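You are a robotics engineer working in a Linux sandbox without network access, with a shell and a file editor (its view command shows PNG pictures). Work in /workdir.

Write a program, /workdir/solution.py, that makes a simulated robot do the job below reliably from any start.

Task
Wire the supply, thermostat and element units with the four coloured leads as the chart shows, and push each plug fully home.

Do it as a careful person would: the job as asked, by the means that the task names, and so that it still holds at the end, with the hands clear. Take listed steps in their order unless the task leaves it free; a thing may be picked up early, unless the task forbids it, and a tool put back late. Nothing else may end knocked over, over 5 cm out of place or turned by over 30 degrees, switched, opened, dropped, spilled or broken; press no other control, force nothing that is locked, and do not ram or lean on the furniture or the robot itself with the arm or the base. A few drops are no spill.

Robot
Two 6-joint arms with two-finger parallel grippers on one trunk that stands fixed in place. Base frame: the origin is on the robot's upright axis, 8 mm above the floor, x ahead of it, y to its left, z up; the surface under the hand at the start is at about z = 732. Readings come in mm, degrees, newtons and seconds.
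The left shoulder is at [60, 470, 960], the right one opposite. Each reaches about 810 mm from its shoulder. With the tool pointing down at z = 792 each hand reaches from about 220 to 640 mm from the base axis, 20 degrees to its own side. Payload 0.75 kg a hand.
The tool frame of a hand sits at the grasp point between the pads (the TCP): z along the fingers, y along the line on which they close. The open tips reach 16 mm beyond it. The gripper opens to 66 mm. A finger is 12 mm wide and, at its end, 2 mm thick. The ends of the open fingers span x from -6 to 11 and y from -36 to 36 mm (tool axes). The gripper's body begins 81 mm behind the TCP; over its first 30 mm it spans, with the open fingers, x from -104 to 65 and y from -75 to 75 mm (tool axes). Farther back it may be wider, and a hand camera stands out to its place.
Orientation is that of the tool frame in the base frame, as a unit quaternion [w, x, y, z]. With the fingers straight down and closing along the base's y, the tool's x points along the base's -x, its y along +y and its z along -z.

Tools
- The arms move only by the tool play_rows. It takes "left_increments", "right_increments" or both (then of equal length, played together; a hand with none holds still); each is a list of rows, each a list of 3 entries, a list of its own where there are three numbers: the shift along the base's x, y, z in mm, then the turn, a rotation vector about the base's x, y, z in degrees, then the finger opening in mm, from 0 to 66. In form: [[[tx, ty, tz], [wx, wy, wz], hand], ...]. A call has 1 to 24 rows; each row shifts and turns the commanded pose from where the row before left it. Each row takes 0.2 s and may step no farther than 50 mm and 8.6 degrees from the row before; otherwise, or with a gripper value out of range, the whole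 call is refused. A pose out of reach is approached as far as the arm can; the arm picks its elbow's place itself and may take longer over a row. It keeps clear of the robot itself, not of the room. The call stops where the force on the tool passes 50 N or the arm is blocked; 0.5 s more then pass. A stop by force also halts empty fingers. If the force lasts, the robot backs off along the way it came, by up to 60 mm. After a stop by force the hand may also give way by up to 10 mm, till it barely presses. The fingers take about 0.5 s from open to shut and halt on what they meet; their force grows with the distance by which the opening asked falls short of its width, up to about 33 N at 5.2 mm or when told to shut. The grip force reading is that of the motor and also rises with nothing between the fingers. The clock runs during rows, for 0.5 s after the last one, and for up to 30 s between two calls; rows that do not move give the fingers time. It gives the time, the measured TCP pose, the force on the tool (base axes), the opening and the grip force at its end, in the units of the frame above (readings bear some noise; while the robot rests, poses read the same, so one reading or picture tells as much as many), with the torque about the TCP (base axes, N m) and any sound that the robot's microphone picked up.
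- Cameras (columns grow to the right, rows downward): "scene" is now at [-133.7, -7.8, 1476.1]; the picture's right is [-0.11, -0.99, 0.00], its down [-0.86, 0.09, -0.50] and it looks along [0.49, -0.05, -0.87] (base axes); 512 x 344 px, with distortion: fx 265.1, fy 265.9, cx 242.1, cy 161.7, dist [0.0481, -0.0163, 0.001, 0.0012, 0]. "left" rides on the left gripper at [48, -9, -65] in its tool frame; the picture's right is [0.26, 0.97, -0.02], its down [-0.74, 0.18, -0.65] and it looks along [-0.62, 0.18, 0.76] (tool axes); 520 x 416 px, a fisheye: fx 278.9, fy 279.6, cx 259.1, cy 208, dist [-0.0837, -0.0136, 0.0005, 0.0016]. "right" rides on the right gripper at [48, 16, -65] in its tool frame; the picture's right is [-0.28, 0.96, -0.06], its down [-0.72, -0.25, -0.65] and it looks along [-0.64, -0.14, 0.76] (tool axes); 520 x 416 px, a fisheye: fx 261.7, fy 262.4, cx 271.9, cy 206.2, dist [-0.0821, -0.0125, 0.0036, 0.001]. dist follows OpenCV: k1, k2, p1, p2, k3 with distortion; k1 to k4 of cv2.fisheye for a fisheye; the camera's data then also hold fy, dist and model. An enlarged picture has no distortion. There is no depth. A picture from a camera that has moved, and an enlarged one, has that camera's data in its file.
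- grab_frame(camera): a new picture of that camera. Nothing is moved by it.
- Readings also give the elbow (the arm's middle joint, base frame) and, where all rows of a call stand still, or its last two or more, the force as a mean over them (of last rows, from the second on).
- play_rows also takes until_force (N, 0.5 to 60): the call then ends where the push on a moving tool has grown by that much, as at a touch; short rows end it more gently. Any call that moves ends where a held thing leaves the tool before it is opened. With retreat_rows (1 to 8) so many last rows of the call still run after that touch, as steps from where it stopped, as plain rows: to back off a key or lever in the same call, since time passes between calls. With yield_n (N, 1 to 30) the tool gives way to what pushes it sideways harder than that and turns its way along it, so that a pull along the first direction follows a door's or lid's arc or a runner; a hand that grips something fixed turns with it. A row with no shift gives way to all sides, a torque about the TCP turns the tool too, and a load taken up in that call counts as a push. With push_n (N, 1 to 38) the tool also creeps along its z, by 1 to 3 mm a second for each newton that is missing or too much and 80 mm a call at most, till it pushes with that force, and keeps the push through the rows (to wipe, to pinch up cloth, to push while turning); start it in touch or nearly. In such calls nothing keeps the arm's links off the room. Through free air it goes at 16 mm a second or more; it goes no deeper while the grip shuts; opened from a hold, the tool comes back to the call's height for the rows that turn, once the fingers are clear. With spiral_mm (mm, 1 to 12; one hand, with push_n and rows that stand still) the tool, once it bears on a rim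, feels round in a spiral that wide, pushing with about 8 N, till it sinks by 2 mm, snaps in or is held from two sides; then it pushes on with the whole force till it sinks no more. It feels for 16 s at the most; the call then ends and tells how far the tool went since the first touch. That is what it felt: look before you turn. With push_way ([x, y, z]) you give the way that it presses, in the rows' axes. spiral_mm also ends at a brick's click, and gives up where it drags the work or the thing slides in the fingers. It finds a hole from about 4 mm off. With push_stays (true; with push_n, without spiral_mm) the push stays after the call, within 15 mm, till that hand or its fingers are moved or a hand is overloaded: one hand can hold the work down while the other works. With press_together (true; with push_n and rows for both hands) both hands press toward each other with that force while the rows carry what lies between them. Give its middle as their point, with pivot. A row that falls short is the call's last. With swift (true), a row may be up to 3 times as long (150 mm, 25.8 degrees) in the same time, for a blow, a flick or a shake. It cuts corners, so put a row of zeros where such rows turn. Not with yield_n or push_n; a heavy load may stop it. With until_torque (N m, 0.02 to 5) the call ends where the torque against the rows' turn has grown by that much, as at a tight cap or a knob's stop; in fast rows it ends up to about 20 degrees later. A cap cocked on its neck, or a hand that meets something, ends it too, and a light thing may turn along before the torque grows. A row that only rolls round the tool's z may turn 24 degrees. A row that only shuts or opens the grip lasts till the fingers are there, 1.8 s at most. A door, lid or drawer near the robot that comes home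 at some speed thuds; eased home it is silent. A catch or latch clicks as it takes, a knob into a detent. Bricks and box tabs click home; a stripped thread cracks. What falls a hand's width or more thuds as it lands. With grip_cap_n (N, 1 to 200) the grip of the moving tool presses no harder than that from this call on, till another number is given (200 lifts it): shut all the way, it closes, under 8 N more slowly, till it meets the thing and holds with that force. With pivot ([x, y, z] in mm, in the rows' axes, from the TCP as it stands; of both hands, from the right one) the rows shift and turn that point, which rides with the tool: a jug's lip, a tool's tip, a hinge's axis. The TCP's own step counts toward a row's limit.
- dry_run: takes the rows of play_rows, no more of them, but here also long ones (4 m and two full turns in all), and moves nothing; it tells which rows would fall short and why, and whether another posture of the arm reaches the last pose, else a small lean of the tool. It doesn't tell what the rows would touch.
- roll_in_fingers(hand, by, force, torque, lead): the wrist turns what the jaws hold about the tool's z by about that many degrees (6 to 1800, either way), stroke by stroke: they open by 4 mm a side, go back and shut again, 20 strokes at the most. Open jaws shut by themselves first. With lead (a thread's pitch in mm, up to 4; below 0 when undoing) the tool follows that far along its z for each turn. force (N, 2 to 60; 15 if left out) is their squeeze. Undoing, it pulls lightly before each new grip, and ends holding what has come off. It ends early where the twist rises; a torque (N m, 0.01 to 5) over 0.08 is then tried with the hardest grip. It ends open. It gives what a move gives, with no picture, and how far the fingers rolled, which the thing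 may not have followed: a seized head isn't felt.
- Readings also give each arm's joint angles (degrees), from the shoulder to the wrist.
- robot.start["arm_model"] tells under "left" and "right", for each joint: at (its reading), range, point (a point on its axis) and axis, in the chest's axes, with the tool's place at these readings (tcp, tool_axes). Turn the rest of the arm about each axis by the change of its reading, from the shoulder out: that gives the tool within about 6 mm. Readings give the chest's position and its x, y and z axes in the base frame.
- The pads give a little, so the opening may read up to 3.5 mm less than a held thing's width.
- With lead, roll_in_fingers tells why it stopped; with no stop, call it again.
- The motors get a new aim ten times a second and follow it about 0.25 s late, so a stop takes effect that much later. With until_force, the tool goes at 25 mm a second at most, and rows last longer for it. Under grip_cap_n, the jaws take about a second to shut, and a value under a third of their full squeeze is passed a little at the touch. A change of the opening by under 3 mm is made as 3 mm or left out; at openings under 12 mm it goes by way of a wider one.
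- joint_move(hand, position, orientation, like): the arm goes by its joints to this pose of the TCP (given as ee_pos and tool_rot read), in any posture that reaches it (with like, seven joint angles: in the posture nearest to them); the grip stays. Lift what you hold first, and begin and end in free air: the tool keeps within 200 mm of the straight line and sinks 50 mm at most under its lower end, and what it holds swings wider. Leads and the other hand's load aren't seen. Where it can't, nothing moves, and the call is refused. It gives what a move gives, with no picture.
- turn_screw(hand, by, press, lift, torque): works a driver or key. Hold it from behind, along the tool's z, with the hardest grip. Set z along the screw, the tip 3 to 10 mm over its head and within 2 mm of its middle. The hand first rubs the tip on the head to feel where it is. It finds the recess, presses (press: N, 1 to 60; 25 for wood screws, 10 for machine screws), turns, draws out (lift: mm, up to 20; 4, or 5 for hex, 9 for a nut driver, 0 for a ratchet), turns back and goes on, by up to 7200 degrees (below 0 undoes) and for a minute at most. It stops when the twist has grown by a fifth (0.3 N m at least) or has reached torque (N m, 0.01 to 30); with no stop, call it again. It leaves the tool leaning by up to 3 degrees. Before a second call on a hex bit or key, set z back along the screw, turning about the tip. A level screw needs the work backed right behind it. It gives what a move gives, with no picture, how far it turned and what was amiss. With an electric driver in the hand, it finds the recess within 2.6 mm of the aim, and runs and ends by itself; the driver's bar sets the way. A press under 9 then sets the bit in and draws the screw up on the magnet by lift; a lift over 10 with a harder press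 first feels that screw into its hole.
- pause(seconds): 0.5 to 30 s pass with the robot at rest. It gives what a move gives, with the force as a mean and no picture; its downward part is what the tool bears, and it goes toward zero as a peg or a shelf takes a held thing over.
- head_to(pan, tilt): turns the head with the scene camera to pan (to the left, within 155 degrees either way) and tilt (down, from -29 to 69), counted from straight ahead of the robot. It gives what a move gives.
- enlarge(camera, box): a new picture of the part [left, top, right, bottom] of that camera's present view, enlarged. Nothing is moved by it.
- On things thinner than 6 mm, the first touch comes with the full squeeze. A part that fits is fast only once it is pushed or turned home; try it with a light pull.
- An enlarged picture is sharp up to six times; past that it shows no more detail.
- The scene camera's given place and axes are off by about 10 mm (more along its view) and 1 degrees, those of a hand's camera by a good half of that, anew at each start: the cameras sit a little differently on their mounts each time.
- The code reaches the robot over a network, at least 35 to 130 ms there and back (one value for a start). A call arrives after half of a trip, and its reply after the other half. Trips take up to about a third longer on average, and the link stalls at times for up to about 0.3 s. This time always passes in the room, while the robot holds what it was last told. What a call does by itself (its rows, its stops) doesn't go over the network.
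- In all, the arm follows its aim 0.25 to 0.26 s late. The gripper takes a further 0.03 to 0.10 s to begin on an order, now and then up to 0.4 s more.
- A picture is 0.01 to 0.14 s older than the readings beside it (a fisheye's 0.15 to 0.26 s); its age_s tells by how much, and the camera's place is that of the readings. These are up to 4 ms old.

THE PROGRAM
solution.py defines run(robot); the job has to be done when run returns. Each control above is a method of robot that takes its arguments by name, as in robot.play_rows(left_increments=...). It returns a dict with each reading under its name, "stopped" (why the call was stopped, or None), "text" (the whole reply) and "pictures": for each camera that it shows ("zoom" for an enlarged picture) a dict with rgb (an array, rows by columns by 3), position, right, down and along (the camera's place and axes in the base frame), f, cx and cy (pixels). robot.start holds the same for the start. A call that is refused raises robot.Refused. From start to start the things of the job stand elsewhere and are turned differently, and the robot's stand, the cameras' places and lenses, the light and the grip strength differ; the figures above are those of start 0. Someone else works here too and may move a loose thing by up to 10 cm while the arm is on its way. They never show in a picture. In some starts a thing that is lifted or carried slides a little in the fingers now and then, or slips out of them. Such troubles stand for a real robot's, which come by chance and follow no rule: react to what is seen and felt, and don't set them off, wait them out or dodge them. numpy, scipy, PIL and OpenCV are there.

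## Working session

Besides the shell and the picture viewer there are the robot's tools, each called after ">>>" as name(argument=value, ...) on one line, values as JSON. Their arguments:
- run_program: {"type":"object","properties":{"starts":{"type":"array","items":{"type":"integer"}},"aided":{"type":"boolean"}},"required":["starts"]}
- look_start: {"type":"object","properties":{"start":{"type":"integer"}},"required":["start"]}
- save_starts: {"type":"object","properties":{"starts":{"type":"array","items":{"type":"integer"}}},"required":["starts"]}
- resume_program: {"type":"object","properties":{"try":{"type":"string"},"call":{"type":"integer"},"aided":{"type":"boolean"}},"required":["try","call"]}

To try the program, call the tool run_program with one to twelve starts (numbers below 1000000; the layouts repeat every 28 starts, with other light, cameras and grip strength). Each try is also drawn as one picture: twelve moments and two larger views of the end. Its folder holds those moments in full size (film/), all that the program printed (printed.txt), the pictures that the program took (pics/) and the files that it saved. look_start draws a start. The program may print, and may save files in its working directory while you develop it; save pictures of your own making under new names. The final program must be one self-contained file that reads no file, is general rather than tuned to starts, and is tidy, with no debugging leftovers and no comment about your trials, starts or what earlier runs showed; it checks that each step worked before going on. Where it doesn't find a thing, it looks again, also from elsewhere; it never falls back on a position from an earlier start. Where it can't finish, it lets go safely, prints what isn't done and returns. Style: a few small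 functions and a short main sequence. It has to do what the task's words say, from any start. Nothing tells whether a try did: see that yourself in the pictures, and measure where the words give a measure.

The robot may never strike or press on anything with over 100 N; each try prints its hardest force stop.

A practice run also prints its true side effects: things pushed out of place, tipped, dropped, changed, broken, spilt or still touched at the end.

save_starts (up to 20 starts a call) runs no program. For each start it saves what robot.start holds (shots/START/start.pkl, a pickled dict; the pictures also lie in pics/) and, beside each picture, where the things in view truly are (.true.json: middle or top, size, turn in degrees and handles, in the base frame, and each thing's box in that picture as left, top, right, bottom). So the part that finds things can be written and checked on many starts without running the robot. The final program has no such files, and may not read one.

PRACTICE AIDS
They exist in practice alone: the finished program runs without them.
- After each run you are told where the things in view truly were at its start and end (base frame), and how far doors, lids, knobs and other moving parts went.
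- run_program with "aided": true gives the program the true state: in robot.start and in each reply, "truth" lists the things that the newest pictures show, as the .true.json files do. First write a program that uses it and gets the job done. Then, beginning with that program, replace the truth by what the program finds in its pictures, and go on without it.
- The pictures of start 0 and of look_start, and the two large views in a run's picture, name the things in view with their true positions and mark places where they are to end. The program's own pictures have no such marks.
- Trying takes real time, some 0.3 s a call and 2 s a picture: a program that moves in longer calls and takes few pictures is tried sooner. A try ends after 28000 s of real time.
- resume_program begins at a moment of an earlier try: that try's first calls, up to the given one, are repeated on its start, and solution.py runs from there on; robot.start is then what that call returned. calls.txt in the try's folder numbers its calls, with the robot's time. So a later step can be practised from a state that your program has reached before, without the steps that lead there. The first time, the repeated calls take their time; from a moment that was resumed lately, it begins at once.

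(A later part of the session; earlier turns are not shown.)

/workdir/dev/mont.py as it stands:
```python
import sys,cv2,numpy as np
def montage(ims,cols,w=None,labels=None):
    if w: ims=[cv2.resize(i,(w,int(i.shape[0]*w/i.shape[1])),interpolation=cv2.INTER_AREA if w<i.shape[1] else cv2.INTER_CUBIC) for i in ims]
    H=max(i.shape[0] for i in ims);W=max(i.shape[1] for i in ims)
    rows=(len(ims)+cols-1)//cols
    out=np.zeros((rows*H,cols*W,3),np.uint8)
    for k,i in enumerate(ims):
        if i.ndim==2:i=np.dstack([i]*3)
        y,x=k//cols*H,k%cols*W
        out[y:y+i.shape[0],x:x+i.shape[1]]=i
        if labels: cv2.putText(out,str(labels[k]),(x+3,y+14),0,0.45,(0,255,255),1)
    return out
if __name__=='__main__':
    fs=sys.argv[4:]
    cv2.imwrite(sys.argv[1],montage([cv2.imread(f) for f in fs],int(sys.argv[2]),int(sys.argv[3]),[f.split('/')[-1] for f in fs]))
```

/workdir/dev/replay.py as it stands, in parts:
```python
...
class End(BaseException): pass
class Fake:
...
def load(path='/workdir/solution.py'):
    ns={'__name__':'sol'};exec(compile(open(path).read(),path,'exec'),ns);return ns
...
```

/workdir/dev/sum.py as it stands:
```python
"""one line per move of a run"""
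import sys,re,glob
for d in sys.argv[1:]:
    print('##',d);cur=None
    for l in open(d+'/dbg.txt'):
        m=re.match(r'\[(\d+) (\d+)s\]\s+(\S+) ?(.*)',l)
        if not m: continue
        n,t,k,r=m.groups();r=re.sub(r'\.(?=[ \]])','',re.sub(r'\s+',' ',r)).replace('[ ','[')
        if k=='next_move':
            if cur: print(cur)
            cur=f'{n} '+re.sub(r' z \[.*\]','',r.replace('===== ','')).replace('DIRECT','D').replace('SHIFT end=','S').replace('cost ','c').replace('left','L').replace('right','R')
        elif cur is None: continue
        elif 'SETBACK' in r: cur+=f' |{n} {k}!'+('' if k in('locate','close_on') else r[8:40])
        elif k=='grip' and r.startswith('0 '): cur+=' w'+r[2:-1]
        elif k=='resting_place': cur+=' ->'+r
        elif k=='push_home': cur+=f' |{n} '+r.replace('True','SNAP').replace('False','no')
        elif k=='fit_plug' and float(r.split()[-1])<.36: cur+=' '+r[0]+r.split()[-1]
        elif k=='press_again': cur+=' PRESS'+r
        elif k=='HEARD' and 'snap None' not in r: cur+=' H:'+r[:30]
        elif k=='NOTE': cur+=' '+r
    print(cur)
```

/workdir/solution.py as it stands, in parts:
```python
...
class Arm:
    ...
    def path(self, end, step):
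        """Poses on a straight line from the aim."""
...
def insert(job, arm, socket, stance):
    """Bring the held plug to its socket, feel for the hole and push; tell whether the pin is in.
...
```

>>> run_program(starts=[91,92,93,96,101,102,104,105,106,107,109,110])

```text
start 91: the program ran to its end; ended at 623 s after 569 calls; force stops 0; side effects: none; picture: runs/042_start91/film.png
truly, at the start (base frame, mm): blue lead middle [220.0, 18.0, 746.0]; blue plug middle [235.0, 250.0, 750.0], turned -73.0 degrees; blue plug middle [234.0, -223.0, 750.0], turned 3.0 degrees; red lead middle [287.0, 54.0, 747.0]; red plug middle [245.0, 212.0, 750.0], turned -145.0 degrees; red plug middle [286.0, -109.0, 750.0], turned -83.0 degrees; green lead middle [394.0, -36.0, 746.0]; green plug middle [292.0, 163.0, 750.0], turned -105.0 degrees; green plug middle [391.0, -277.0, 750.0], turned 168.0 degrees; brown lead middle [446.0, -19.0, 746.0]; brown plug middle [449.0, 170.0, 750.0], turned -135.0 degrees; brown plug middle [420.0, -206.0, 750.0], turned -67.0 degrees
truly, at the end (base frame, mm): blue lead middle [385.0, -7.0, 764.0]; blue plug middle [484.0, 160.0, 786.0], turned -59.0 degrees; blue plug middle [479.0, -170.0, 786.0], turned -27.0 degrees; red lead middle [390.0, -74.0, 773.0]; red plug middle [481.0, -29.0, 786.0], turned -90.0 degrees; red plug middle [480.0, -128.0, 786.0], turned -133.0 degrees; green lead middle [385.0, -47.0, 762.0]; green plug middle [484.0, 117.0, 786.0], turned -6.0 degrees; green plug middle [478.0, -213.0, 786.0], turned -155.0 degrees; brown lead middle [392.0, 119.0, 764.0]; brown plug middle [485.0, 202.0, 786.0], turned -83.0 degrees; brown plug middle [482.0, 18.0, 786.0], turned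 -52.0 degrees
All eight plugs are home.

start 92: the program ran to its end; ended at 605 s after 579 calls; force stops 0; side effects: none; picture: runs/042_start92/film.png
truly, at the start (base frame, mm): blue lead middle [308.0, -48.0, 735.0]; blue plug middle [264.0, 187.0, 739.0], turned 105.0 degrees; blue plug middle [255.0, -275.0, 739.0], turned -151.0 degrees; red lead middle [343.0, -73.0, 739.0]; red plug middle [363.0, 90.0, 739.0], turned -120.0 degrees; red plug middle [321.0, -234.0, 739.0], turned -87.0 degrees; green lead middle [350.0, 41.0, 735.0]; green plug middle [327.0, 280.0, 739.0], turned 12.0 degrees; green plug middle [406.0, -189.0, 739.0], turned -137.0 degrees; brown lead middle [467.0, -78.0, 736.0]; brown plug middle [379.0, 86.0, 739.0], turned -31.0 degrees; brown plug middle [449.0, -250.0, 739.0], turned -84.0 degrees
truly, at the end (base frame, mm): blue lead middle [447.0, -10.0, 755.0]; blue plug middle [542.0, 156.0, 775.0], turned 17.0 degrees; blue plug middle [548.0, -173.0, 775.0], turned -74.0 degrees; red lead middle [459.0, -81.0, 755.0]; red plug middle [545.0, -32.0, 775.0], turned 90.0 degrees; red plug middle [547.0, -131.0, 775.0], turned 124.0 degrees; green lead middle [451.0, -41.0, 753.0]; green plug middle [543.0, 114.0, 775.0], turned -69.0 degrees; green plug middle [548.0, -216.0, 775.0], turned -101.0 degrees; brown lead middle [471.0, 85.0, 763.0]; brown plug middle [542.0, 199.0, 775.0], turned -6.0 degrees; brown plug middle [545.0, 15.0, 775.0], turned -89.0 degrees
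All eight plugs are home.

start 93: the program ran to its end; ended at 482 s after 463 calls; force stops 0; side effects: none; picture: runs/042_start93/film.png
truly, at the start (base frame, mm): blue lead middle [405.0, 71.0, 746.0]; blue plug middle [279.0, 266.0, 749.0], turned -94.0 degrees; blue plug middle [476.0, -160.0, 749.0], turned -36.0 degrees; red lead middle [270.0, 91.0, 746.0]; red plug middle [239.0, 249.0, 749.0], turned -58.0 degrees; red plug middle [278.0, -71.0, 749.0], turned 168.0 degrees; green lead middle [322.0, 57.0, 746.0]; green plug middle [401.0, 277.0, 749.0], turned -132.0 degrees; green plug middle [328.0, -184.0, 749.0], turned -111.0 degrees; brown lead middle [425.0, -23.0, 746.0]; brown plug middle [468.0, 167.0, 749.0], turned 102.0 degrees; brown plug middle [400.0, -215.0, 749.0], turned -55.0 degrees
truly, at the end (base frame, mm): blue lead middle [420.0, 11.0, 760.0]; blue plug middle [517.0, 179.0, 785.0], turned 64.0 degrees; blue plug middle [509.0, -151.0, 785.0], turned -101.0 degrees; red lead middle [421.0, -58.0, 770.0]; red plug middle [512.0, -9.0, 785.0], turned 89.0 degrees; red plug middle [510.0, -108.0, 785.0], turned 130.0 degrees; green lead middle [418.0, -24.0, 765.0]; green plug middle [516.0, 137.0, 785.0], turned -81.0 degrees; green plug middle [508.0, -193.0, 785.0], turned -113.0 degrees; brown lead middle [422.0, 119.0, 765.0]; brown plug middle [518.0, 222.0, 785.0], turned 42.0 degrees; brown plug middle [514.0, 38.0, 785.0], turned 92.0 degrees
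All eight plugs are home.

start 96: the program ran to its end; ended at 479 s after 428 calls; force stops 0; side effects: none; picture: runs/042_start96/film.png
truly, at the start (base frame, mm): blue lead middle [313.0, -99.0, 750.0]; blue plug middle [286.0, 139.0, 754.0], turned -33.0 degrees; blue plug middle [307.0, -332.0, 754.0], turned -29.0 degrees; red lead middle [314.0, -65.0, 752.0]; red plug middle [335.0, 100.0, 754.0], turned 72.0 degrees; red plug middle [276.0, -226.0, 754.0], turned -136.0 degrees; green lead middle [356.0, -53.0, 750.0]; green plug middle [385.0, 188.0, 754.0], turned -23.0 degrees; green plug middle [350.0, -297.0, 754.0], turned -91.0 degrees; brown lead middle [390.0, -23.0, 750.0]; brown plug middle [409.0, 170.0, 754.0], turned 14.0 degrees; brown plug middle [432.0, -209.0, 754.0], turned -121.0 degrees
truly, at the end (base frame, mm): blue lead middle [414.0, -76.0, 769.0]; blue plug middle [519.0, 85.0, 791.0], turned 48.0 degrees; blue plug middle [504.0, -245.0, 791.0], turned 59.0 degrees; red lead middle [417.0, -146.0, 779.0]; red plug middle [511.0, -104.0, 791.0], turned -103.0 degrees; red plug middle [506.0, -201.0, 791.0], turned 125.0 degrees; green lead middle [413.0, -118.0, 767.0]; green plug middle [518.0, 41.0, 791.0], turned -90.0 degrees; green plug middle [502.0, -288.0, 791.0], turned 114.0 degrees; brown lead middle [421.0, 42.0, 768.0]; brown plug middle [521.0, 128.0, 791.0], turned 10.0 degrees; brown plug middle [513.0, -56.0, 791.0], turned -126.0 degrees
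All eight plugs are home.

start 101: the program ran to its end; ended at 738 s after 737 calls; force stops 0; side effects: none; picture: runs/042_start101/film.png
truly, at the start (base frame, mm): blue lead middle [299.0, -50.0, 748.0]; blue plug middle [262.0, 168.0, 752.0], turned -123.0 degrees; blue plug middle [315.0, -265.0, 752.0], turned 2.0 degrees; red lead middle [343.0, 4.0, 748.0]; red plug middle [334.0, 169.0, 752.0], turned -33.0 degrees; red plug middle [318.0, -157.0, 752.0], turned 16.0 degrees; green lead middle [454.0, -31.0, 748.0]; green plug middle [438.0, 207.0, 752.0], turned -43.0 degrees; green plug middle [506.0, -269.0, 752.0], turned -80.0 degrees; brown lead middle [466.0, -166.0, 749.0]; brown plug middle [509.0, 17.0, 752.0], turned -123.0 degrees; brown plug middle [440.0, -356.0, 752.0], turned -64.0 degrees
truly, at the end (base frame, mm): blue lead middle [434.0, -90.0, 766.0]; blue plug middle [523.0, 82.0, 788.0], turned -82.0 degrees; blue plug middle [537.0, -248.0, 788.0], turned 125.0 degrees; red lead middle [459.0, -126.0, 778.0]; red plug middle [531.0, -107.0, 788.0], turned 3.0 degrees; red plug middle [535.0, -205.0, 788.0], turned 118.0 degrees; green lead middle [436.0, -133.0, 763.0]; green plug middle [525.0, 39.0, 788.0], turned -85.0 degrees; green plug middle [539.0, -291.0, 788.0], turned 95.0 degrees; brown lead middle [432.0, 22.0, 766.0]; brown plug middle [521.0, 125.0, 788.0], turned 90.0 degrees; brown plug middle [529.0, -59.0, 788.0], turned -81.0 degrees; burnt heating element middle [673.0, 498.0, 986.0], turned -88.0 degrees
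Looking again: the left camera did not see the sockets well enough.
All eight plugs are home.

start 102: the program ran to its end; ended at 659 s after 626 calls; force stops 0; side effects: none; picture: runs/042_start102/film.png
truly, at the start (base frame, mm): blue lead middle [237.0, -67.0, 738.0]; blue plug middle [198.0, 157.0, 743.0], turned 92.0 degrees; blue plug middle [256.0, -282.0, 743.0], turned -41.0 degrees; red lead middle [360.0, 37.0, 740.0]; red plug middle [335.0, 183.0, 743.0], turned -125.0 degrees; red plug middle [295.0, -105.0, 743.0], turned -113.0 degrees; green lead middle [307.0, 50.0, 739.0]; green plug middle [252.0, 289.0, 743.0], turned 14.0 degrees; green plug middle [362.0, -190.0, 743.0], turned -84.0 degrees; brown lead middle [444.0, 44.0, 739.0]; brown plug middle [377.0, 211.0, 743.0], turned -81.0 degrees; brown plug middle [382.0, -124.0, 743.0], turned -85.0 degrees
truly, at the end (base frame, mm): blue lead middle [435.0, 38.0, 776.0]; blue plug middle [479.0, 192.0, 780.0], turned 94.0 degrees; blue plug middle [499.0, -137.0, 780.0], turned -94.0 degrees; red lead middle [405.0, -48.0, 760.0]; red plug middle [491.0, 4.0, 779.0], turned -85.0 degrees; red plug middle [496.0, -94.0, 779.0], turned 95.0 degrees; green lead middle [397.0, -21.0, 755.0]; green plug middle [482.0, 149.0, 779.0], turned 26.0 degrees; green plug middle [503.0, -180.0, 779.0], turned 109.0 degrees; brown lead middle [401.0, 161.0, 757.0]; brown plug middle [476.0, 235.0, 780.0], turned 82.0 degrees; brown plug middle [488.0, 52.0, 779.0], turned 177.0 degrees
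Trying again: stopped in row 7 (left hand): the held thing left the tool; the commanded pose is now the measured one.
All eight plugs are home.

start 104: the program ran to its end; ended at 643 s after 598 calls; force stops 0; side effects: none; picture: runs/042_start104/film.png
truly, at the start (base frame, mm): blue lead middle [231.0, -15.0, 742.0]; blue plug middle [281.0, 209.0, 746.0], turned -67.0 degrees; blue plug middle [257.0, -251.0, 746.0], turned -96.0 degrees; red lead middle [415.0, 106.0, 743.0]; red plug middle [458.0, 227.0, 746.0], turned -95.0 degrees; red plug middle [427.0, -52.0, 746.0], turned 157.0 degrees; green lead middle [405.0, 6.0, 743.0]; green plug middle [333.0, 200.0, 746.0], turned -21.0 degrees; green plug middle [369.0, -232.0, 746.0], turned -10.0 degrees; brown lead middle [431.0, -17.0, 746.0]; brown plug middle [480.0, 151.0, 746.0], turned -113.0 degrees; brown plug middle [450.0, -208.0, 746.0], turned -86.0 degrees
truly, at the end (base frame, mm): blue lead middle [414.0, 14.0, 760.0]; blue plug middle [515.0, 177.0, 784.0], turned -33.0 degrees; blue plug middle [507.0, -153.0, 784.0], turned -73.0 degrees; red lead middle [430.0, -40.0, 762.0]; red plug middle [511.0, -12.0, 784.0], turned -91.0 degrees; red plug middle [508.0, -108.0, 784.0], turned 110.0 degrees; green lead middle [425.0, -49.0, 764.0]; green plug middle [514.0, 133.0, 784.0], turned -88.0 degrees; green plug middle [506.0, -197.0, 784.0], turned 143.0 degrees; brown lead middle [427.0, 106.0, 764.0]; brown plug middle [516.0, 221.0, 784.0], turned 70.0 degrees; brown plug middle [512.0, 37.0, 784.0], turned 92.0 degrees
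All eight plugs are home.

start 105: the program ran to its end; ended at 610 s after 604 calls; force stops 1, the hardest at 50 N; side effects: none; picture: runs/042_start105/film.png
truly, at the start (base frame, mm): blue lead middle [257.0, -89.0, 740.0]; blue plug middle [276.0, 152.0, 744.0], turned -60.0 degrees; blue plug middle [185.0, -314.0, 744.0], turned 34.0 degrees; red lead middle [347.0, -130.0, 743.0]; red plug middle [410.0, 20.0, 744.0], turned -54.0 degrees; red plug middle [270.0, -267.0, 744.0], turned -170.0 degrees; green lead middle [458.0, -50.0, 740.0]; green plug middle [480.0, 193.0, 744.0], turned 32.0 degrees; green plug middle [431.0, -290.0, 744.0], turned -143.0 degrees; brown lead middle [358.0, 7.0, 740.0]; brown plug middle [378.0, 201.0, 744.0], turned -79.0 degrees; brown plug middle [360.0, -187.0, 744.0], turned 103.0 degrees
truly, at the end (base frame, mm): blue lead middle [391.0, -31.0, 760.0]; blue plug middle [504.0, 125.0, 779.0], turned 70.0 degrees; blue plug middle [471.0, -203.0, 779.0], turned -78.0 degrees; red lead middle [396.0, -91.0, 760.0]; red plug middle [485.0, -63.0, 779.0], turned 35.0 degrees; red plug middle [475.0, -161.0, 779.0], turned 107.0 degrees; green lead middle [392.0, -57.0, 756.0]; green plug middle [500.0, 83.0, 779.0], turned -77.0 degrees; green plug middle [467.0, -246.0, 779.0], turned 103.0 degrees; brown lead middle [404.0, 86.0, 759.0]; brown plug middle [508.0, 167.0, 779.0], turned -71.0 degrees; brown plug middle [490.0, -16.0, 779.0], turned 87.0 degrees
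Trying again: stopped in row 9 (left hand): the force on the tool passed its limit at 50 N (the readings are from after the stop); the commanded pose is now the measured one.
All eight plugs are home.

start 106: the program ran to its end; ended at 548 s after 508 calls; force stops 0; side effects: none; picture: runs/042_start106/film.png
truly, at the start (base frame, mm): blue lead middle [320.0, 36.0, 754.0]; blue plug middle [331.0, 256.0, 757.0], turned 30.0 degrees; blue plug middle [285.0, -200.0, 757.0], turned 155.0 degrees; red lead middle [350.0, 50.0, 753.0]; red plug middle [343.0, 210.0, 757.0], turned 13.0 degrees; red plug middle [288.0, -96.0, 757.0], turned 104.0 degrees; green lead middle [417.0, 57.0, 753.0]; green plug middle [419.0, 294.0, 757.0], turned -63.0 degrees; green plug middle [423.0, -173.0, 757.0], turned -70.0 degrees; brown lead middle [337.0, 0.0, 757.0]; brown plug middle [440.0, 125.0, 757.0], turned -166.0 degrees; brown plug middle [382.0, -171.0, 757.0], turned -115.0 degrees
truly, at the end (base frame, mm): blue lead middle [455.0, 57.0, 779.0]; blue plug middle [532.0, 198.0, 794.0], turned -98.0 degrees; blue plug middle [516.0, -131.0, 795.0], turned 87.0 degrees; red lead middle [430.0, -31.0, 779.0]; red plug middle [523.0, 9.0, 794.0], turned -92.0 degrees; red plug middle [518.0, -87.0, 794.0], turned 88.0 degrees; green lead middle [426.0, -12.0, 769.0]; green plug middle [530.0, 154.0, 794.0], turned -74.0 degrees; green plug middle [514.0, -175.0, 794.0], turned -146.0 degrees; brown lead middle [435.0, 157.0, 770.0]; brown plug middle [535.0, 243.0, 794.0], turned -16.0 degrees; brown plug middle [525.0, 58.0, 794.0], turned -157.0 degrees
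All eight plugs are home.

start 107: the program ran to its end; ended at 747 s after 696 calls; force stops 0; side effects: none; picture: runs/042_start107/film.png
truly, at the start (base frame, mm): blue lead middle [321.0, 53.0, 747.0]; blue plug middle [274.0, 273.0, 751.0], turned -54.0 degrees; blue plug middle [290.0, -157.0, 751.0], turned -66.0 degrees; red lead middle [453.0, 14.0, 749.0]; red plug middle [413.0, 173.0, 751.0], turned -94.0 degrees; red plug middle [499.0, -144.0, 751.0], turned 85.0 degrees; green lead middle [416.0, 107.0, 747.0]; green plug middle [443.0, 348.0, 751.0], turned -16.0 degrees; green plug middle [397.0, -137.0, 751.0], turned -62.0 degrees; brown lead middle [492.0, 76.0, 748.0]; brown plug middle [493.0, 270.0, 751.0], turned 11.0 degrees; brown plug middle [457.0, -111.0, 751.0], turned -119.0 degrees
truly, at the end (base frame, mm): blue lead middle [437.0, 54.0, 772.0]; blue plug middle [539.0, 228.0, 789.0], turned -85.0 degrees; blue plug middle [531.0, -102.0, 789.0], turned -83.0 degrees; red lead middle [453.0, -24.0, 777.0]; red plug middle [535.0, 38.0, 789.0], turned -91.0 degrees; red plug middle [533.0, -57.0, 789.0], turned 110.0 degrees; green lead middle [438.0, 18.0, 765.0]; green plug middle [538.0, 183.0, 789.0], turned -82.0 degrees; green plug middle [531.0, -146.0, 789.0], turned 155.0 degrees; brown lead middle [443.0, 182.0, 765.0]; brown plug middle [540.0, 273.0, 789.0], turned 86.0 degrees; brown plug middle [536.0, 88.0, 789.0], turned 171.0 degrees
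Trying again: the fingers did not close on what they should.
All eight plugs are home.

start 109: the program ran to its end; ended at 470 s after 437 calls; force stops 0; side effects: none; picture: runs/042_start109/film.png
truly, at the start (base frame, mm): blue lead middle [261.0, -33.0, 751.0]; blue plug middle [318.0, 196.0, 755.0], turned -116.0 degrees; blue plug middle [320.0, -248.0, 755.0], turned -102.0 degrees; red lead middle [295.0, -168.0, 751.0]; red plug middle [306.0, -2.0, 755.0], turned -91.0 degrees; red plug middle [284.0, -333.0, 755.0], turned -105.0 degrees; green lead middle [398.0, -19.0, 751.0]; green plug middle [448.0, 208.0, 755.0], turned -59.0 degrees; green plug middle [370.0, -253.0, 755.0], turned -80.0 degrees; brown lead middle [363.0, -39.0, 752.0]; brown plug middle [468.0, 104.0, 755.0], turned 162.0 degrees; brown plug middle [352.0, -222.0, 755.0], turned 8.0 degrees
truly, at the end (base frame, mm): blue lead middle [413.0, -64.0, 770.0]; blue plug middle [499.0, 108.0, 792.0], turned 175.0 degrees; blue plug middle [523.0, -220.0, 792.0], turned 164.0 degrees; red lead middle [425.0, -133.0, 780.0]; red plug middle [513.0, -80.0, 792.0], turned -68.0 degrees; red plug middle [520.0, -177.0, 792.0], turned 12.0 degrees; green lead middle [418.0, -109.0, 767.0]; green plug middle [502.0, 65.0, 792.0], turned -76.0 degrees; green plug middle [526.0, -264.0, 792.0], turned 139.0 degrees; brown lead middle [410.0, 63.0, 769.0]; brown plug middle [496.0, 152.0, 792.0], turned 82.0 degrees; brown plug middle [509.0, -31.0, 792.0], turned -87.0 degrees; burnt heating element middle [637.0, 530.0, 992.0], turned -86.0 degrees
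All eight plugs are home.

start 110: the program ran to its end; ended at 479 s after 475 calls; force stops 0; side effects: none; picture: runs/042_start110/film.png
truly, at the start (base frame, mm): blue lead middle [297.0, 52.0, 738.0]; blue plug middle [303.0, 298.0, 742.0], turned -77.0 degrees; blue plug middle [291.0, -193.0, 742.0], turned -70.0 degrees; red lead middle [271.0, 88.0, 739.0]; red plug middle [243.0, 247.0, 742.0], turned 13.0 degrees; red plug middle [252.0, -70.0, 742.0], turned 161.0 degrees; green lead middle [322.0, -28.0, 738.0]; green plug middle [323.0, 215.0, 742.0], turned -44.0 degrees; green plug middle [393.0, -250.0, 742.0], turned -51.0 degrees; brown lead middle [392.0, -82.0, 738.0]; brown plug middle [471.0, 91.0, 742.0], turned -121.0 degrees; brown plug middle [362.0, -268.0, 742.0], turned -89.0 degrees; wiring chart middle [735.0, -48.0, 872.0], turned -89.0 degrees
truly, at the end (base frame, mm): blue lead middle [402.0, 21.0, 756.0]; blue plug middle [504.0, 186.0, 778.0], turned 101.0 degrees; blue plug middle [495.0, -144.0, 778.0], turned 145.0 degrees; red lead middle [408.0, -45.0, 762.0]; red plug middle [499.0, -3.0, 778.0], turned 89.0 degrees; red plug middle [497.0, -101.0, 778.0], turned 97.0 degrees; green lead middle [403.0, -23.0, 753.0]; green plug middle [503.0, 143.0, 778.0], turned -133.0 degrees; green plug middle [495.0, -187.0, 778.0], turned -144.0 degrees; brown lead middle [409.0, 149.0, 756.0]; brown plug middle [505.0, 229.0, 778.0], turned -78.0 degrees; brown plug middle [500.0, 45.0, 778.0], turned 150.0 degrees
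All eight plugs are home.
```

```bash
cd /workdir; cat dev/hooks.py | head -80; head -60 runs/042_start101/dbg.txt | cut -c1-200
```

```text
def _hook(name, show, before=None):
    f = globals()[name]
    def g(*a, **k):
        if before: before(*a, **k)
        t = _tm.process_time()
        try: r = f(*a, **k)
        except Setback as e: dbg(name, 'SETBACK', e); raise
        m = show(r, *a, **k)
        if m: dbg(name, *m)
        return r
    globals()[name] = g
_sp = lambda F: np.r_[F[:3, 3], heading(F[:, 0])].round()
_hook('calibrate', lambda r, head, arms: (r.values, *[c.errors for c in [head] + arms], *[a.mount[:3, 3] for a in arms]))
_hook('learn_palette', lambda r, c: [(k, round(float(abs(v)), 2), round(float(np.angle(v, True)))) for k, v in r.items()])
_hook('next_move', lambda m, job, plan: ('===== NONE',) if m is None else ('=====', m.end.colour, m.end.socket, m.arm.name, 'DIRECT' if m.purpose == 'plug' else f'SHIFT end={999 if m.purpose == "rake" else m.gap}' + '?' * (m.end.plug is None), _sp(m.spot), 'z', m.stance[:3, 2], 'cost %.0f' % m.cost))
_hook('resting_place', lambda r, *a: (_sp(r),))
_hook('locate', lambda r, job, m: (difference(inv(m.spot) @ r, pose()),))
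_hook('fit_plug', lambda r, p, shade, guess, *a: (p.camera.name, difference(inv(guess) @ r[0], pose()), float(r[1])))
_hook('close_on', lambda r, job, arm, tool, o: (difference(arm.tool(), tool), r))
_hook('push_home', lambda r, job, arm, s, goal: (r[0], (arm.tool() - goal)[:3] @ np.r_[np.add(PAD, 30 * job.rig.way @ goal[:3, :3]), 1] @ job.rig.frame[:3, :3]))
_hook('press_again', lambda r, job, s, p: (s,))
_hook('carry', lambda r, job, arm, goal: (arm.value('width'), arm.value('mean force')))
_adv = Arm.advance
def _advance(self, goal, way, push=0.0):
    _adv(self, goal, way, push)
    dbg('   adv', push, difference(self.tool(), goal), self.value('ft_force'), self.reply.get('heard', ''))
Arm.advance = _advance
_grip = Arm.grip
def _g(self, o):
    w = _grip(self, o); dbg('   grip', o, w); return w
Arm.grip = _g
_play = Arm.play
def _p(self, poses):
    try: _play(self, poses)
    finally:
        if self.reply.get('heard') or self.reply['stopped']: dbg('  HEARD', self.reply.get('heard'), self.reply['stopped'])
Arm.play = _p
# ---- dataset of pictures with their inputs
_REC = []; _CTX = {}
_look = look
def look(camera, points):
    p = _look(camera, points)
    _REC.append(dict(call=len(_LOG.calls), cam=camera.name, pose=p.pose, focus=p.focus, centre=p.centre, tool=camera.tool() if camera.name != 'scene' else None, **_CTX))
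    return p
def _ctx(name, info):
    f = globals()[name]
    def g(*a, **k):
        old = dict(_CTX); _CTX.update(info(*a, **k), kind=name)
        try: return f(*a, **k)
        finally: _CTX.clear(); _CTX.update(old)
    globals()[name] = g
_J = {}
def _job(job):
    _J['job'] = job
    return dict(rig=job.rig.values, palette=job.palette, filled=set(job.filled))
_ctx('locate', lambda job, m, *a: dict(_job(job), spot=m.spot, end=m.gap, socket=m.end.socket, stance=m.stance))
_ctx('held_stance', lambda job, arm, colour, stance, *a: dict(_job(job), colour=colour, stance=stance, width=arm.value('width')))
_ctx('check_sockets', _job)
_ctx('survey', lambda head, rig, *a: _job(_J['job']) if _J else dict(rig=rig.values, palette=None, filled=set()))
_STATES = {}
def _state(job):
    _STATES[len(_LOG.calls)] = dict(rig=job.rig.values.tolist(), head=job.head.errors.tolist(), wiring=job.wiring, palette={k: complex(v) for k, v in job.palette.items()}, filled=sorted(map(int, job.filled)), home=sorted(map(int, job.home)), arms=[(a.errors.tolist(), a.aim.tolist(), float(a.opening), a.shoulder.tolist()) for a in job.arms])
_hook('check_sockets', lambda r, job: None, _state)
_run2 = run
def run(robot):
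    try: _run2(robot)
    finally:
        if 'recfile' not in getattr(robot, '__dict__', {}): _pk.dump(_STATES, open('states.pkl', 'wb'))
        _pk.dump(_REC, open(getattr(robot, '__dict__', {}).get('recfile') or 'rec.pkl', 'wb'))
[45 37s] calibrate SETBACK the left camera did not see the sockets well enough
[123 108s] calibrate [538.69 -78.81 789.32   2.92 164.83   0.95] [ 3.73 -2.9  10.32  0.79  0.02 -1.31] [ 1.63 -0.43 -0.13 -3.1   1.9   0.73 -1.1  -6.7  -1.32  0.2   0.42  0.17] [ 1.65 -0.05  0.05 -2.8
[126 108s] learn_palette ('red', 1.08, -5) ('brown', 0.61, 23) ('green', 0.74, 103) ('blue', 0.95, -147)
[128 108s] next_move ===== brown 0 right SHIFT end=0 [507.  15. 752.  60.] z [ 0.56 -0.12 -0.82] cost 193
[131 115s] fit_plug right [ 0.38  1.03  0.12  0.73 -0.01 -1.96] 0.49
[131 115s] locate [ 0.38  1.03  0.    0.    0.   -1.96]
[133 118s]    adv 0.00 [-0.24 -2.91 -0.41 -0.09  0.2   0.13] [ -9.8 -10.8   4.8] 
[134 118s]    adv 0.00 [ 0.8  -1.55 -0.68  0.    0.12  0.04] [-11.4 -13.6   4.4] 
[135 119s]    adv 0.00 [ 0.56 -0.64  0.62  0.01  0.12  0.04] [-12.1 -13.4   4.3] 
[136 120s]    adv 0.00 [ 1.06 -0.02 -0.59 -0.06  0.24 -0.  ] [-12.6 -12.    5. ] 
[137 121s]    adv 0.00 [ 0.53  0.79  0.81 -0.05  0.25  0.  ] [ -9.7 -10.2   4.2] 
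[138 122s]    adv 0.00 [ 0.98  1.98  2.48  0.32 -0.09 -0.02] [-3.7 -3.2  4.1] 
[139 123s]    grip 0 13.20
[139 123s] close_on [ 1.85  3.45  3.24  0.68 -0.43 -0.06] 13.84
[140 124s]    grip 23.00 23.20
[142 127s]    adv 0.00 [-0.49  1.31  0.56  0.36 -0.07  0.06] [-2.7 -1.2  3.7] 
[143 128s]    adv 0.00 [ 0.71  1.1   2.06  0.51 -0.14  0.13] [-1.4 -0.9  4.2] 
[144 128s]    adv 0.00 [ 1.05  1.52  1.86  0.67 -0.21  0.21] [-0.1  0.   4.7] 
[145 129s]    adv 0.00 [ 0.77  0.13  1.8   0.73 -0.42  0.11] [2.8 3.3 4.1] 
[146 130s]    adv 0.00 [ 0.68 -0.08  1.68  0.64 -0.34  0.21] [2.6 2.7 4.5] 
[147 131s]    adv 0.00 [ 0.15 -0.42 -0.72  0.5  -0.26  0.16] [-0.3 -0.4  4.2] 
[148 132s]    grip 0 13.10
[148 132s] close_on [ 0.35 -0.61 -1.02  0.68 -0.13 -0.14] 13.73
[148 132s] resting_place [399. -86. 752. -27.]
[152 142s] carry 12.8 [1.46 2.89 3.89]
[153 143s]    grip 30 29.80
[158 149s] next_move ===== green 7 right DIRECT [ 510. -256.  752.  -75.] z [ 0.36  0.24 -0.9 ] cost 396
[161 157s] fit_plug right [ 0.75 -0.9   0.19  0.56 -0.75 -5.49] 0.62
[161 157s] locate [ 0.75 -0.9   0.    0.    0.   -5.5 ]
[163 159s]    adv 0.00 [ 1.46  0.35  1.55  0.17 -0.38 -0.21] [-5.1 -2.3  2.6] 
[164 160s]    adv 0.00 [ 1.35  0.08  1.63  0.06 -0.27 -0.07] [1.1 0.6 5.1] 
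[165 161s]    adv 0.00 [ 1.03 -0.24  1.3   0.01 -0.34 -0.05] [2.6 1.7 4.7] 
[166 162s]    adv 0.00 [ 0.39 -0.68 -0.15  0.07 -0.21  0.13] [2.7 1.4 4.6] 
[167 162s]    adv 0.00 [-0.22 -1.04 -1.2   0.01 -0.12  0.12] [0.  0.9 5.1] 
[168 163s]    adv 0.00 [-0.5  -1.05 -0.53 -0.15  0.01 -0.01] [-2.7 -2.7  5.8] 
[169 164s]    grip 0 14.40
[169 164s] close_on [-0.53 -0.59 -0.72 -0.14 -0.12  0.1 ] 15.09
[170 165s]    grip 23.00 23.80
[172 168s]    adv 0.00 [ 1.46  0.37  3.72  0.33 -0.39  0.22] [1.7 1.5 4.8] 
[173 169s]    adv 0.00 [ 0.85  0.21  0.64  0.25 -0.14  0.18] [-1.7 -0.5  3.3] 
[174 169s]    adv 0.00 [ 0.7   0.49  2.04  0.39 -0.38  0.09] [2.8 2.1 4.3] 
[175 170s]    adv 0.00 [ 0.38  0.23  0.7   0.5  -0.31 -0.05] [2.3 2.6 4.7] 
[176 171s]    adv 0.00 [-0.26 -0.18  0.06  0.43 -0.34  0.13] [2.7 2.1 4.5] 
[177 172s]    adv 0.00 [-1.04 -0.68 -2.01  0.24 -0.02  0.14] [-3.  -1.2  4.1] 
[178 173s]    grip 0 13.90
[178 173s] close_on [ 0.23 -0.96 -1.67  0.19 -0.41  0.21] 14.57
[182 181s] carry 13.8 [2.32 0.61 4.6 ]
[183 181s] fit_plug right [ 0.95 -0.54 -2.73 -1.74 -3.77 -0.53] 0.45
[185 184s]    adv 0.00 [-0.95  0.35 -1.81  0.18  0.32 -0.19] [-11.6  -4.8   2. ] 
[186 184s]    adv 0.00 [-0.32  0.36 -0.78  0.03  0.2  -0.11] [-11.6  -3.2   2.2] 
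[187 185s]    adv 0.00 [ 0.13 -1.39 -0.58  0.    0.2  -0.12] [-12.5  -4.4   2.7] 
[188 186s]    adv 0.00 [-0.06 -0.82  0.13  0.01  0.19 -0.25] [-10.9  -5.3   2.2] 
[189 187s]    adv 0.00 [-0.26  0.16  0.44 -0.    0.18 -0.26] [-11.4  -4.    1.2] 
[190 188s]    adv 0.00 [-0.06  0.89 -0.75 -0.14  0.18 -0.18] [-11.3  -5.6   2. ] 
[191 188s]    adv 0.00 [ 0.27  0.15 -0.35 -0.17  0.17 -0.19] [-10.8  -3.8   1.4] 
[192 189s]    adv 0.00 [ 0.02  1.15 -0.8  -0.17  0.17 -0.2 ] [-11.8  -4.1   2.1] 
[193 190s]    adv 0.00 [ 0.28  2.03 -0.29 -0.21  0.16 -0.11] [-13.2  -4.8   4.4] 
[194 191s]    adv 0.00 [-0.62  0.51 -0.45 -0.33  0.49 -0.26] [-16.4  -6.8   4.9] 
[195 191s]    adv 0.00 [-2.4   0.48 -0.65 -0.33  0.6  -0.26] [-17.2  -6.1   5.3] 
[196 192s]    adv 2.50 [-1.34  0.07  0.42 -0.44  0.71 -0.4 ] [-17.8  -5.5   6.8] 
```

```bash
cd /workdir && python3 dev/sum.py runs/042_start101 runs/042_start102 runs/042_start105 runs/042_start107 | cut -c1-220
```

```text
## runs/042_start101
128 brown 0 R S0 [507 15 752 60] c193 w13.2 w13.1 ->[399 -86 752 -27]
158 green 7 R D [510 -256 752 -75] c396 w14.4 w13.9 |204 SNAP [2.74 1.68 -2.81]
212 green 2 L D [433 118 752 85] c8 w12.4 |238 no [-13.96 -0.85 -1.24] |261 SNAP [0.73 -0.18 0.11]
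270 red 5 R D [322 -146 752 -100] c600 w12.4 |298 no [-12.83 1.84 -2.44] |313 no [-12.7 0.75 -2.42] |339 SNAP [2.74 -0.13 -0.15]
348 red 4 R D [371 30 752 100] c0 w12.4 |375 no [-13.44 1.66 -1.57] |390 no [-12.97 0.78 0.46] |405 no [-13.1 1.3 -0.53] |419 no [-14 4.03 0.38] |434 no [-13.63 3.16 -2.44] |449 no [-13.46 2.35 -3.32] |473 SNAP [2.42 0.2
483 brown 0 L D [414 30 752 75] c523 w14.2 w13.4 |529 SNAP [-1.1 -0.61 0.43]
539 brown 3 R D [413 -187 752 -85] c24 w13.4 w12.4 |575 no [-13.93 0.69 -1.43] |590 no [-12.82 0.73 -0.72] |616 SNAP [3.1 0.34 -0.17]
626 blue 6 R D [312 -257 752 -50] c611 w12.4 |654 no [-13.51 2.38 -2 ] |676 SNAP [2.94 -0.6 -0.98]
686 blue 1 L D [289 111 752 105] c16 w13.2 w13.0 |729 SNAP [-1.9 1.02 0.56]
## runs/042_start102
85 brown 0 L D [388 201 741 135] c492 w13.3 w12.6 H:None stopped in row 7 (left ha |106 carry!stopped in row 7 (left hand): th
112 green 7 R D [361 -184 741 -75] c534 w12.2 |148 SNAP [1.74 1.22 -1.17]
156 green 2 L D [279 192 741 100] c0 w12.2 |192 SNAP [0.51 -0.73 -0.76]
201 red 5 L D [302 -105 741 -125] c589 w12.6 |229 no [-15.25 -2.23 0.49] |243 no [-15.96 -4.02 -0.26] |257 no [-15.21 -0.44 0.51] |279 SNAP [-1.49 0.68 -0.09]
288 red 4 L D [349 139 741 100] c8 w12.2 |325 SNAP [1.28 -0.84 -0.38]
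335 brown 0 L D [382 210 741 125] c596 w12.6 |362 no [-13.73 0.46 -2.83] |376 no [-14.17 -1.55 -1.3 ] |400 SNAP [0.84 -0.27 0.43]
410 brown 3 L S194? [370 86 741 -95] c256 w2.2 ->[404 240 741 -91]
434 brown 3 L D [355 87 741 -70] c140 w12.2 |469 SNAP [0.32 0.44 -0.18]
479 blue 6 R D [262 -278 741 -115] c631 w12.9 |516 SNAP [0.89 0.32 -0.75]
526 blue 1 R S38? [258 -136 741 179] c187 w1.1 s0.34
554 blue 1 L D [300 -101 741 -105] c0 w12.2 |581 no [-14.67 -1.17 -0.27] |595 no [-14.37 -0.91 -0.19] |618 SNAP [0.09 -0.06 0.31]
## runs/042_start105
82 green 7 R D [429 -277 740 -85] c439 w12.2 |116 SNAP [1.35 -0.09 -1.36]
124 green 2 L D [470 166 740 70] c36 w12.5 |156 SNAP [0.39 -0.07 -0.4 ]
165 red 4 R D [404 17 740 75] c469 w12.2 |192 no [-13.48 0.84 -0.79] |206 no [-14.12 3.41 0.77] |229 SNAP [1 0.38 -1.02]
239 red 5 R D [281 -247 740 -80] c16 w12.2 |267 no [-13.61 2.83 -1.34] |282 no [-11.16 -0.21 0.86] |303 SNAP [1.35 -0.26 0.27]
313 brown 0 L D [371 198 740 85] c504 w12.2 |347 SNAP [-0.21 -0.16 0.6 ]
357 brown 3 L D [355 -119 740 -85] c68 w12.8 H:None stopped in row 9 (left ha |371 carry!stopped in row 9 (left hand): th
381 brown 3 L D [353 -93 740 -80] c49 w12.2 |412 SNAP [-0.38 -0.35 -0.08]
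422 blue 1 L D [269 149 740 80] c641 w12.5 |449 no [-14.04 -0.7 -0.65] |468 SNAP [-0.4 0.07 0.61]
478 blue 6 R S74 [242 -148 740 -106] c219 w2.6 ->[287 -57 740 -111]
502 blue 6 R S0 [256 -129 740 -85] c252 w13.8 w13.8 ->[305 -78 740 -65]
535 blue 6 R D [304 -79 740 -55] c0 w12.2 |562 no [-13.35 -0.34 -0.1 ] |576 no [-13.76 0.78 -0.4 ] |596 SNAP [0.51 -0.19 0.34]
## runs/042_start107
79 brown 0 L D [492 262 752 80] c423 w14.4 w14.4 |115 no [-17.81 -1.21 -3.08] |129 no [-14.18 0.23 -1.39] |144 no [-14.04 -0.43 -1.5 ] |159 no [-13.36 0.03 -0.97] |174 no [-13.79 0.94 -1.6 ] |189 no [-13.37 -0.24 -3.41] 
238 brown 3 L D [447 -15 752 -70] c13 w12.9 |273 SNAP [0.55 0.83 0.45]
282 red 5 R D [496 -135 752 -75] c461 w14.8 w14.8
311 green 7 R D [397 -127 752 -100] c471 w12.9 |348 SNAP [0.78 -0.25 -1.04]
358 green 2 L D [414 253 752 75] c36 w12.9 |394 SNAP [-0.59 0.72 0.41]
404 red 5 R S38 [486 -97 752 -71] c617 w2.3 ->[418 -141 752 -61]
428 red 5 R D [429 -180 752 -80] c564 w12.9 |455 no [-14.8 3.6 -1.74] |479 SNAP [1.15 0.46 0.02]
489 red 4 R S98 [388 47 752 64] c208 w2.7 ->[439 -55 752 89]
513 red 4 R D [430 47 752 120] c38 w13.3 |550 SNAP [0.31 -0.46 -0.25] s0.31
560 blue 1 L D [265 286 752 75] c657 w14.8 w14.1 |596 no [-17.52 0.11 -1.32] |618 SNAP [0.17 0.31 1.01] s0.31
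628 blue 6 R D [303 -150 752 -105] c16 w13.7 w13.7 |664 no [-15.48 2.22 -2.96] |688 SNAP [0.5 -0.28 -0.82] s0.31
```

```bash
cd /workdir && cat dev/replay.py; cat dev/wrap.py; ls dev | tr '\n' ' '; ls runs/042_start101 | head
```

```text
"""Offline replay of a logged run: ns=load(path); ns['run'](Fake(dir))"""
import sys,glob,pickle,cv2,numpy as np
class End(BaseException): pass
class Fake:
    class Refused(Exception): pass
    def __init__(s,d,stop=10**9,out=None,rec="/dev/null"):
        s.start,s.log=pickle.load(open(d+'/calls.pkl','rb'));s.i=0;s.stop=stop;s.dbgfile=out or sys.stdout;s.recfile=rec
        fs=sorted([f for f in glob.glob(d+'/pics/*.png') if not f.split('/')[-1].startswith('000_')],key=lambda f:int(f.split('/')[-1].split('_')[0]))
        idx=[i for i,c in enumerate(s.log) if c[2].get('pictures')]
        s.files=dict(zip(idx,fs[len(fs)-len(idx):] if len(fs)>=len(idx) else fs))
    def reply(s,i):
        r=s.log[i][2]
        return {**r,'pictures':{k:{**v,'rgb':cv2.imread(s.files[i])[:,:,::-1].copy()} for k,v in r['pictures'].items()}}
    def __getattr__(s,name):
        def call(**kw):
            if s.i>=min(s.stop,len(s.log)): raise End('end')
            n,k,r=s.log[s.i]
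            if n!=name or set(k)!=set(kw): raise End(f'diverged at {s.i}: {name} vs {n}')
            s.i+=1
            if 'refused' in r: raise s.Refused(r['refused'])
            return s.reply(s.i-1)
        return call
def load(path='/workdir/solution.py'):
    ns={'__name__':'sol'};exec(compile(open(path).read(),path,'exec'),ns);return ns
def play(ns,d,**kw):
    try: ns['run'](Fake(d,**kw))
    except End as e: print(e)
if __name__=='__main__': play(load(sys.argv[2] if len(sys.argv)>2 else sys.argv[1]+'/solution.py'),sys.argv[1])


# ======== practice logger
import pickle as _pk, time as _tm
np.set_printoptions(precision=2, suppress=True, linewidth=200)
class _Log:
    def __init__(s, robot):
        s._r, s.start, s.Refused, s.calls, s.now = robot, robot.start, robot.Refused, [], 0
    def __getattr__(s, name):
        def call(**kw):
            try: r = getattr(s._r, name)(**kw)
            except s.Refused as e:
                s.calls.append((name, kw, {'refused': str(e)})); raise
            s.now = r.get('time_s', s.now)
            s.calls.append((name, kw, {**r, 'pictures': {k: {**v, 'rgb': None} for k, v in r['pictures'].items()}}))
            return r
        return call
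_LOG = None
def dbg(*a):
    _DBG.write(' '.join([f'[{len(_LOG.calls)} {_LOG.now:.0f}s]'] + [f'{x:.2f}' if isinstance(x, float) else str(x) for x in a]) + '\n'); _DBG.flush()
_run = run
def run(robot):
    global _LOG, _DBG
    _LOG = _Log(robot); _DBG = getattr(robot, '__dict__', {}).get('dbgfile') or open('dbg.txt', 'w')
    try: _run(_LOG)
    finally:
        if 'dbgfile' not in getattr(robot, '__dict__', {}):
            _pk.dump(({**robot.start, 'pictures': {}}, _LOG.calls), open('calls.pkl', 'wb'))
base.py build.py cal.py cal0.pkl cal12.pkl cal16.pkl cal5.pkl data.py e10.py e11.py e12.py e2.py e3.py e4.py e5.py e6.py e7.py e8.py e9.py fit.pkl fit2.py geo.py hooks.py kin.py m1.py mont.py replay.py resume.py resume2.py rigs.pkl sock.py sub.py sum.py t1.py t10.py t11.py t12.py t13.py t14.py t15.py t16.py t17.py t18.py t19.py t2.py t20.py t21.py t22.py t23.py t24.py t25.py t26.py t27.py t28.py t29.py t3.py t30.py t31.py t32.py t33.py t34.py t35.py t36.py t37.py t38.py t39.py t4.py t40.py t41.py t42.py t43.py t44.py t45.py t5.py t6.py t7.py t8.py t9.py wrap.py calls.pkl
calls.txt
dbg.txt
film
film.png
pics
printed.txt
rec.pkl
solution.py
states.pkl
```

```bash
cd /workdir && cat > dev/t46.py <<'E'
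"""calibration replay: sightings per view and scatter"""
import sys,io; sys.path.insert(0,'dev')
from replay import *
for d in sys.argv[1:]:
    ns=load(d+'/solution.py'); out=[]
    su,ad,si=ns['sight_units'],ns['adjust'],ns['sight']
    def si2(p,rig,s,slack):
        r=si(p,rig,s,slack); out.append('+' if r else '-'); return r
    def su2(cam,rig,units,slack):
        out.append(' '+cam.name[0]); return su(cam,rig,units,slack)
    def ad2(*a):
        r=ad(*a); out.append('%.1f'%r[1]); return r
    def stop(*a): raise End('')
    ns.update(sight_units=su2,adjust=ad2,sight=si2,read_chart=stop)
    try: ns['run'](Fake(d,out=io.StringIO()))
    except End as e: pass
    print(d[-8:],''.join(out))
E
python3 dev/t46.py runs/042_start*
```

```text
Looking again: the left camera did not see the sockets well enough.
start101  s+++ l-- l-- l-- l-- l-+0.1 l+0.1 l++0.1 l-- l++0.2 l-+0.2 l-- l- s+++ l++0.3 l++0.3 l++0.3 l++0.4 l++0.4 l+0.4 l++0.5 l-- l++0.6 l-+0.7 l-- l-- r+-0.7 r++0.6 r++0.6 r++0.6 r++0.6 r+0.6 r++0.7 r-- r++0.8 r- r- r--
start102  s+++ l++0.2 l++0.2 l++0.2 l++0.3 l++0.4 l+0.4 l++0.4 l-- l++0.9 l- l-- l-- r-+0.9 r+-0.9 r++0.8 r++0.8 r++0.8 r+0.9 r++1.0 r-- r++1.2 r-+1.3 r-- r+1.4
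start104  s+++ l++0.3 l+-0.3 l++0.3 l++0.4 l++0.6 l+0.7 l++0.9 l+-0.9 l++1.0 l-+0.9 l+-0.9 l+0.9 r++0.9 r++0.9 r++0.9 r++0.9 r-+1.0 r+1.0 r++1.0 r+-1.0 r++1.0 r- r-- r-+1.0
start105  s+++ l++0.1 l++0.1 l++0.1 l++0.1 l-+0.4 l+0.9 l++1.2 l+-1.2 l++1.6 l++1.8 l+-1.7 l+1.7 r- r-+1.7 r++1.6 r++1.6 r++1.5 r+1.5 r++1.5 r+-1.5 r+1.4 r- r- r--
start106  s+++ l+0.1 l++0.1 l++0.1 l++0.1 l+-0.1 l+0.3 l+0.4 l-- l+0.4 l- l- l-- r+0.4 r++0.4 r++0.4 r++0.4 r++0.4 r+0.5 r++0.5 r+-0.5 r+0.5 r+0.9 r- r+0.9
start107  s+++ l+0.1 l++0.1 l++0.2 l+0.2 l++0.2 l+0.3 l++0.4 l-- l+0.6 l- l-- l-+0.6 r+0.6 r-- r++0.6 r++0.6 r++0.6 r+0.6 r++1.1 r+-1.1 r+1.0 r- r- r-+1.1
start109  s+++ l-+0.1 l++0.1 l++0.1 l++0.2 l-+0.2 l+0.4 l++0.8 l-- l++0.9 l+0.9 l- l+0.9 r++0.9 r++0.9 r++0.9 r+0.9 r++0.9 r+0.9 r++1.0 r+-0.9 r++0.9 r-+1.0 r-- r+1.0
start110  s+++ l- l++0.1 l+0.2 l+0.2 l++0.2 l+0.3 l++0.9 l+-0.9 l+0.9 l- l-- l-+1.0 r++0.9 r++0.9 r+0.9 r+0.9 r++0.8 r+0.8 r++0.9 r-- r++0.9 r-+0.9 r- r+1.0
_start91  s+++ l++0.2 l++0.2 l++0.2 l++0.3 l-+0.3 l+0.3 l++0.4 l+-0.4 l++0.5 l++0.5 l+0.5 l+0.5 r- r-- r-+0.5 r++0.5 r++0.5 r+0.6 r++0.6 r-- r+0.6 r- r- r--
_start92  s+++ l+0.1 l-- l+0.1 l+0.1 l-+0.1 l+0.1 l++0.2 l+-0.4 l++0.4 l++0.4 l+-0.4 l+0.4 r++0.4 r++0.4 r++0.4 r+0.6 r-+0.6 r+0.6 r++0.9 r+-0.9 r+0.9 r+0.9 r- r+1.0
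_start93  s+++ l+0.1 l++0.2 l++0.2 l++0.2 l++0.2 l+0.4 l+0.6 l- l+0.6 l- l- l-- r++0.5 r+-0.5 r++0.5 r++0.5 r++0.8 r+0.8 r++1.1 r+-1.1 r+1.2 r+1.2 r- r+1.2
_start96  s+++ l++0.1 l+-0.1 l++0.2 l++0.2 l-+0.2 l+0.3 l++0.3 l+-0.7 l+0.7 l+0.7 l- l+0.7 r+0.7 r++0.7 r+0.7 r+0.7 r-+0.7 r+0.7 r+0.8 r+-0.8 r+0.8 r+0.7 r- r-+0.8
```

```bash
cd /workdir && ls runs/042_start101/pics/*.png | head -22 | tr '\n' ' '; python3 dev/mont.py view/m.png 4 370 $(ls runs/042_start101/pics/*.png | sed -n 11,22p)
```

```text
runs/042_start101/pics/000_left.png runs/042_start101/pics/000_right.png runs/042_start101/pics/000_scene.png runs/042_start101/pics/001_left.png runs/042_start101/pics/002_right.png runs/042_start101/pics/007_scene.png runs/042_start101/pics/008_zoom.png runs/042_start101/pics/009_zoom.png runs/042_start101/pics/010_zoom.png runs/042_start101/pics/011_zoom.png runs/042_start101/pics/013_zoom.png runs/042_start101/pics/014_zoom.png runs/042_start101/pics/017_zoom.png runs/042_start101/pics/018_zoom.png runs/042_start101/pics/020_zoom.png runs/042_start101/pics/021_zoom.png runs/042_start101/pics/023_zoom.png runs/042_start101/pics/024_zoom.png runs/042_start101/pics/027_zoom.png runs/042_start101/pics/028_zoom.png runs/042_start101/pics/030_zoom.png runs/042_start101/pics/032_zoom.png 
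```

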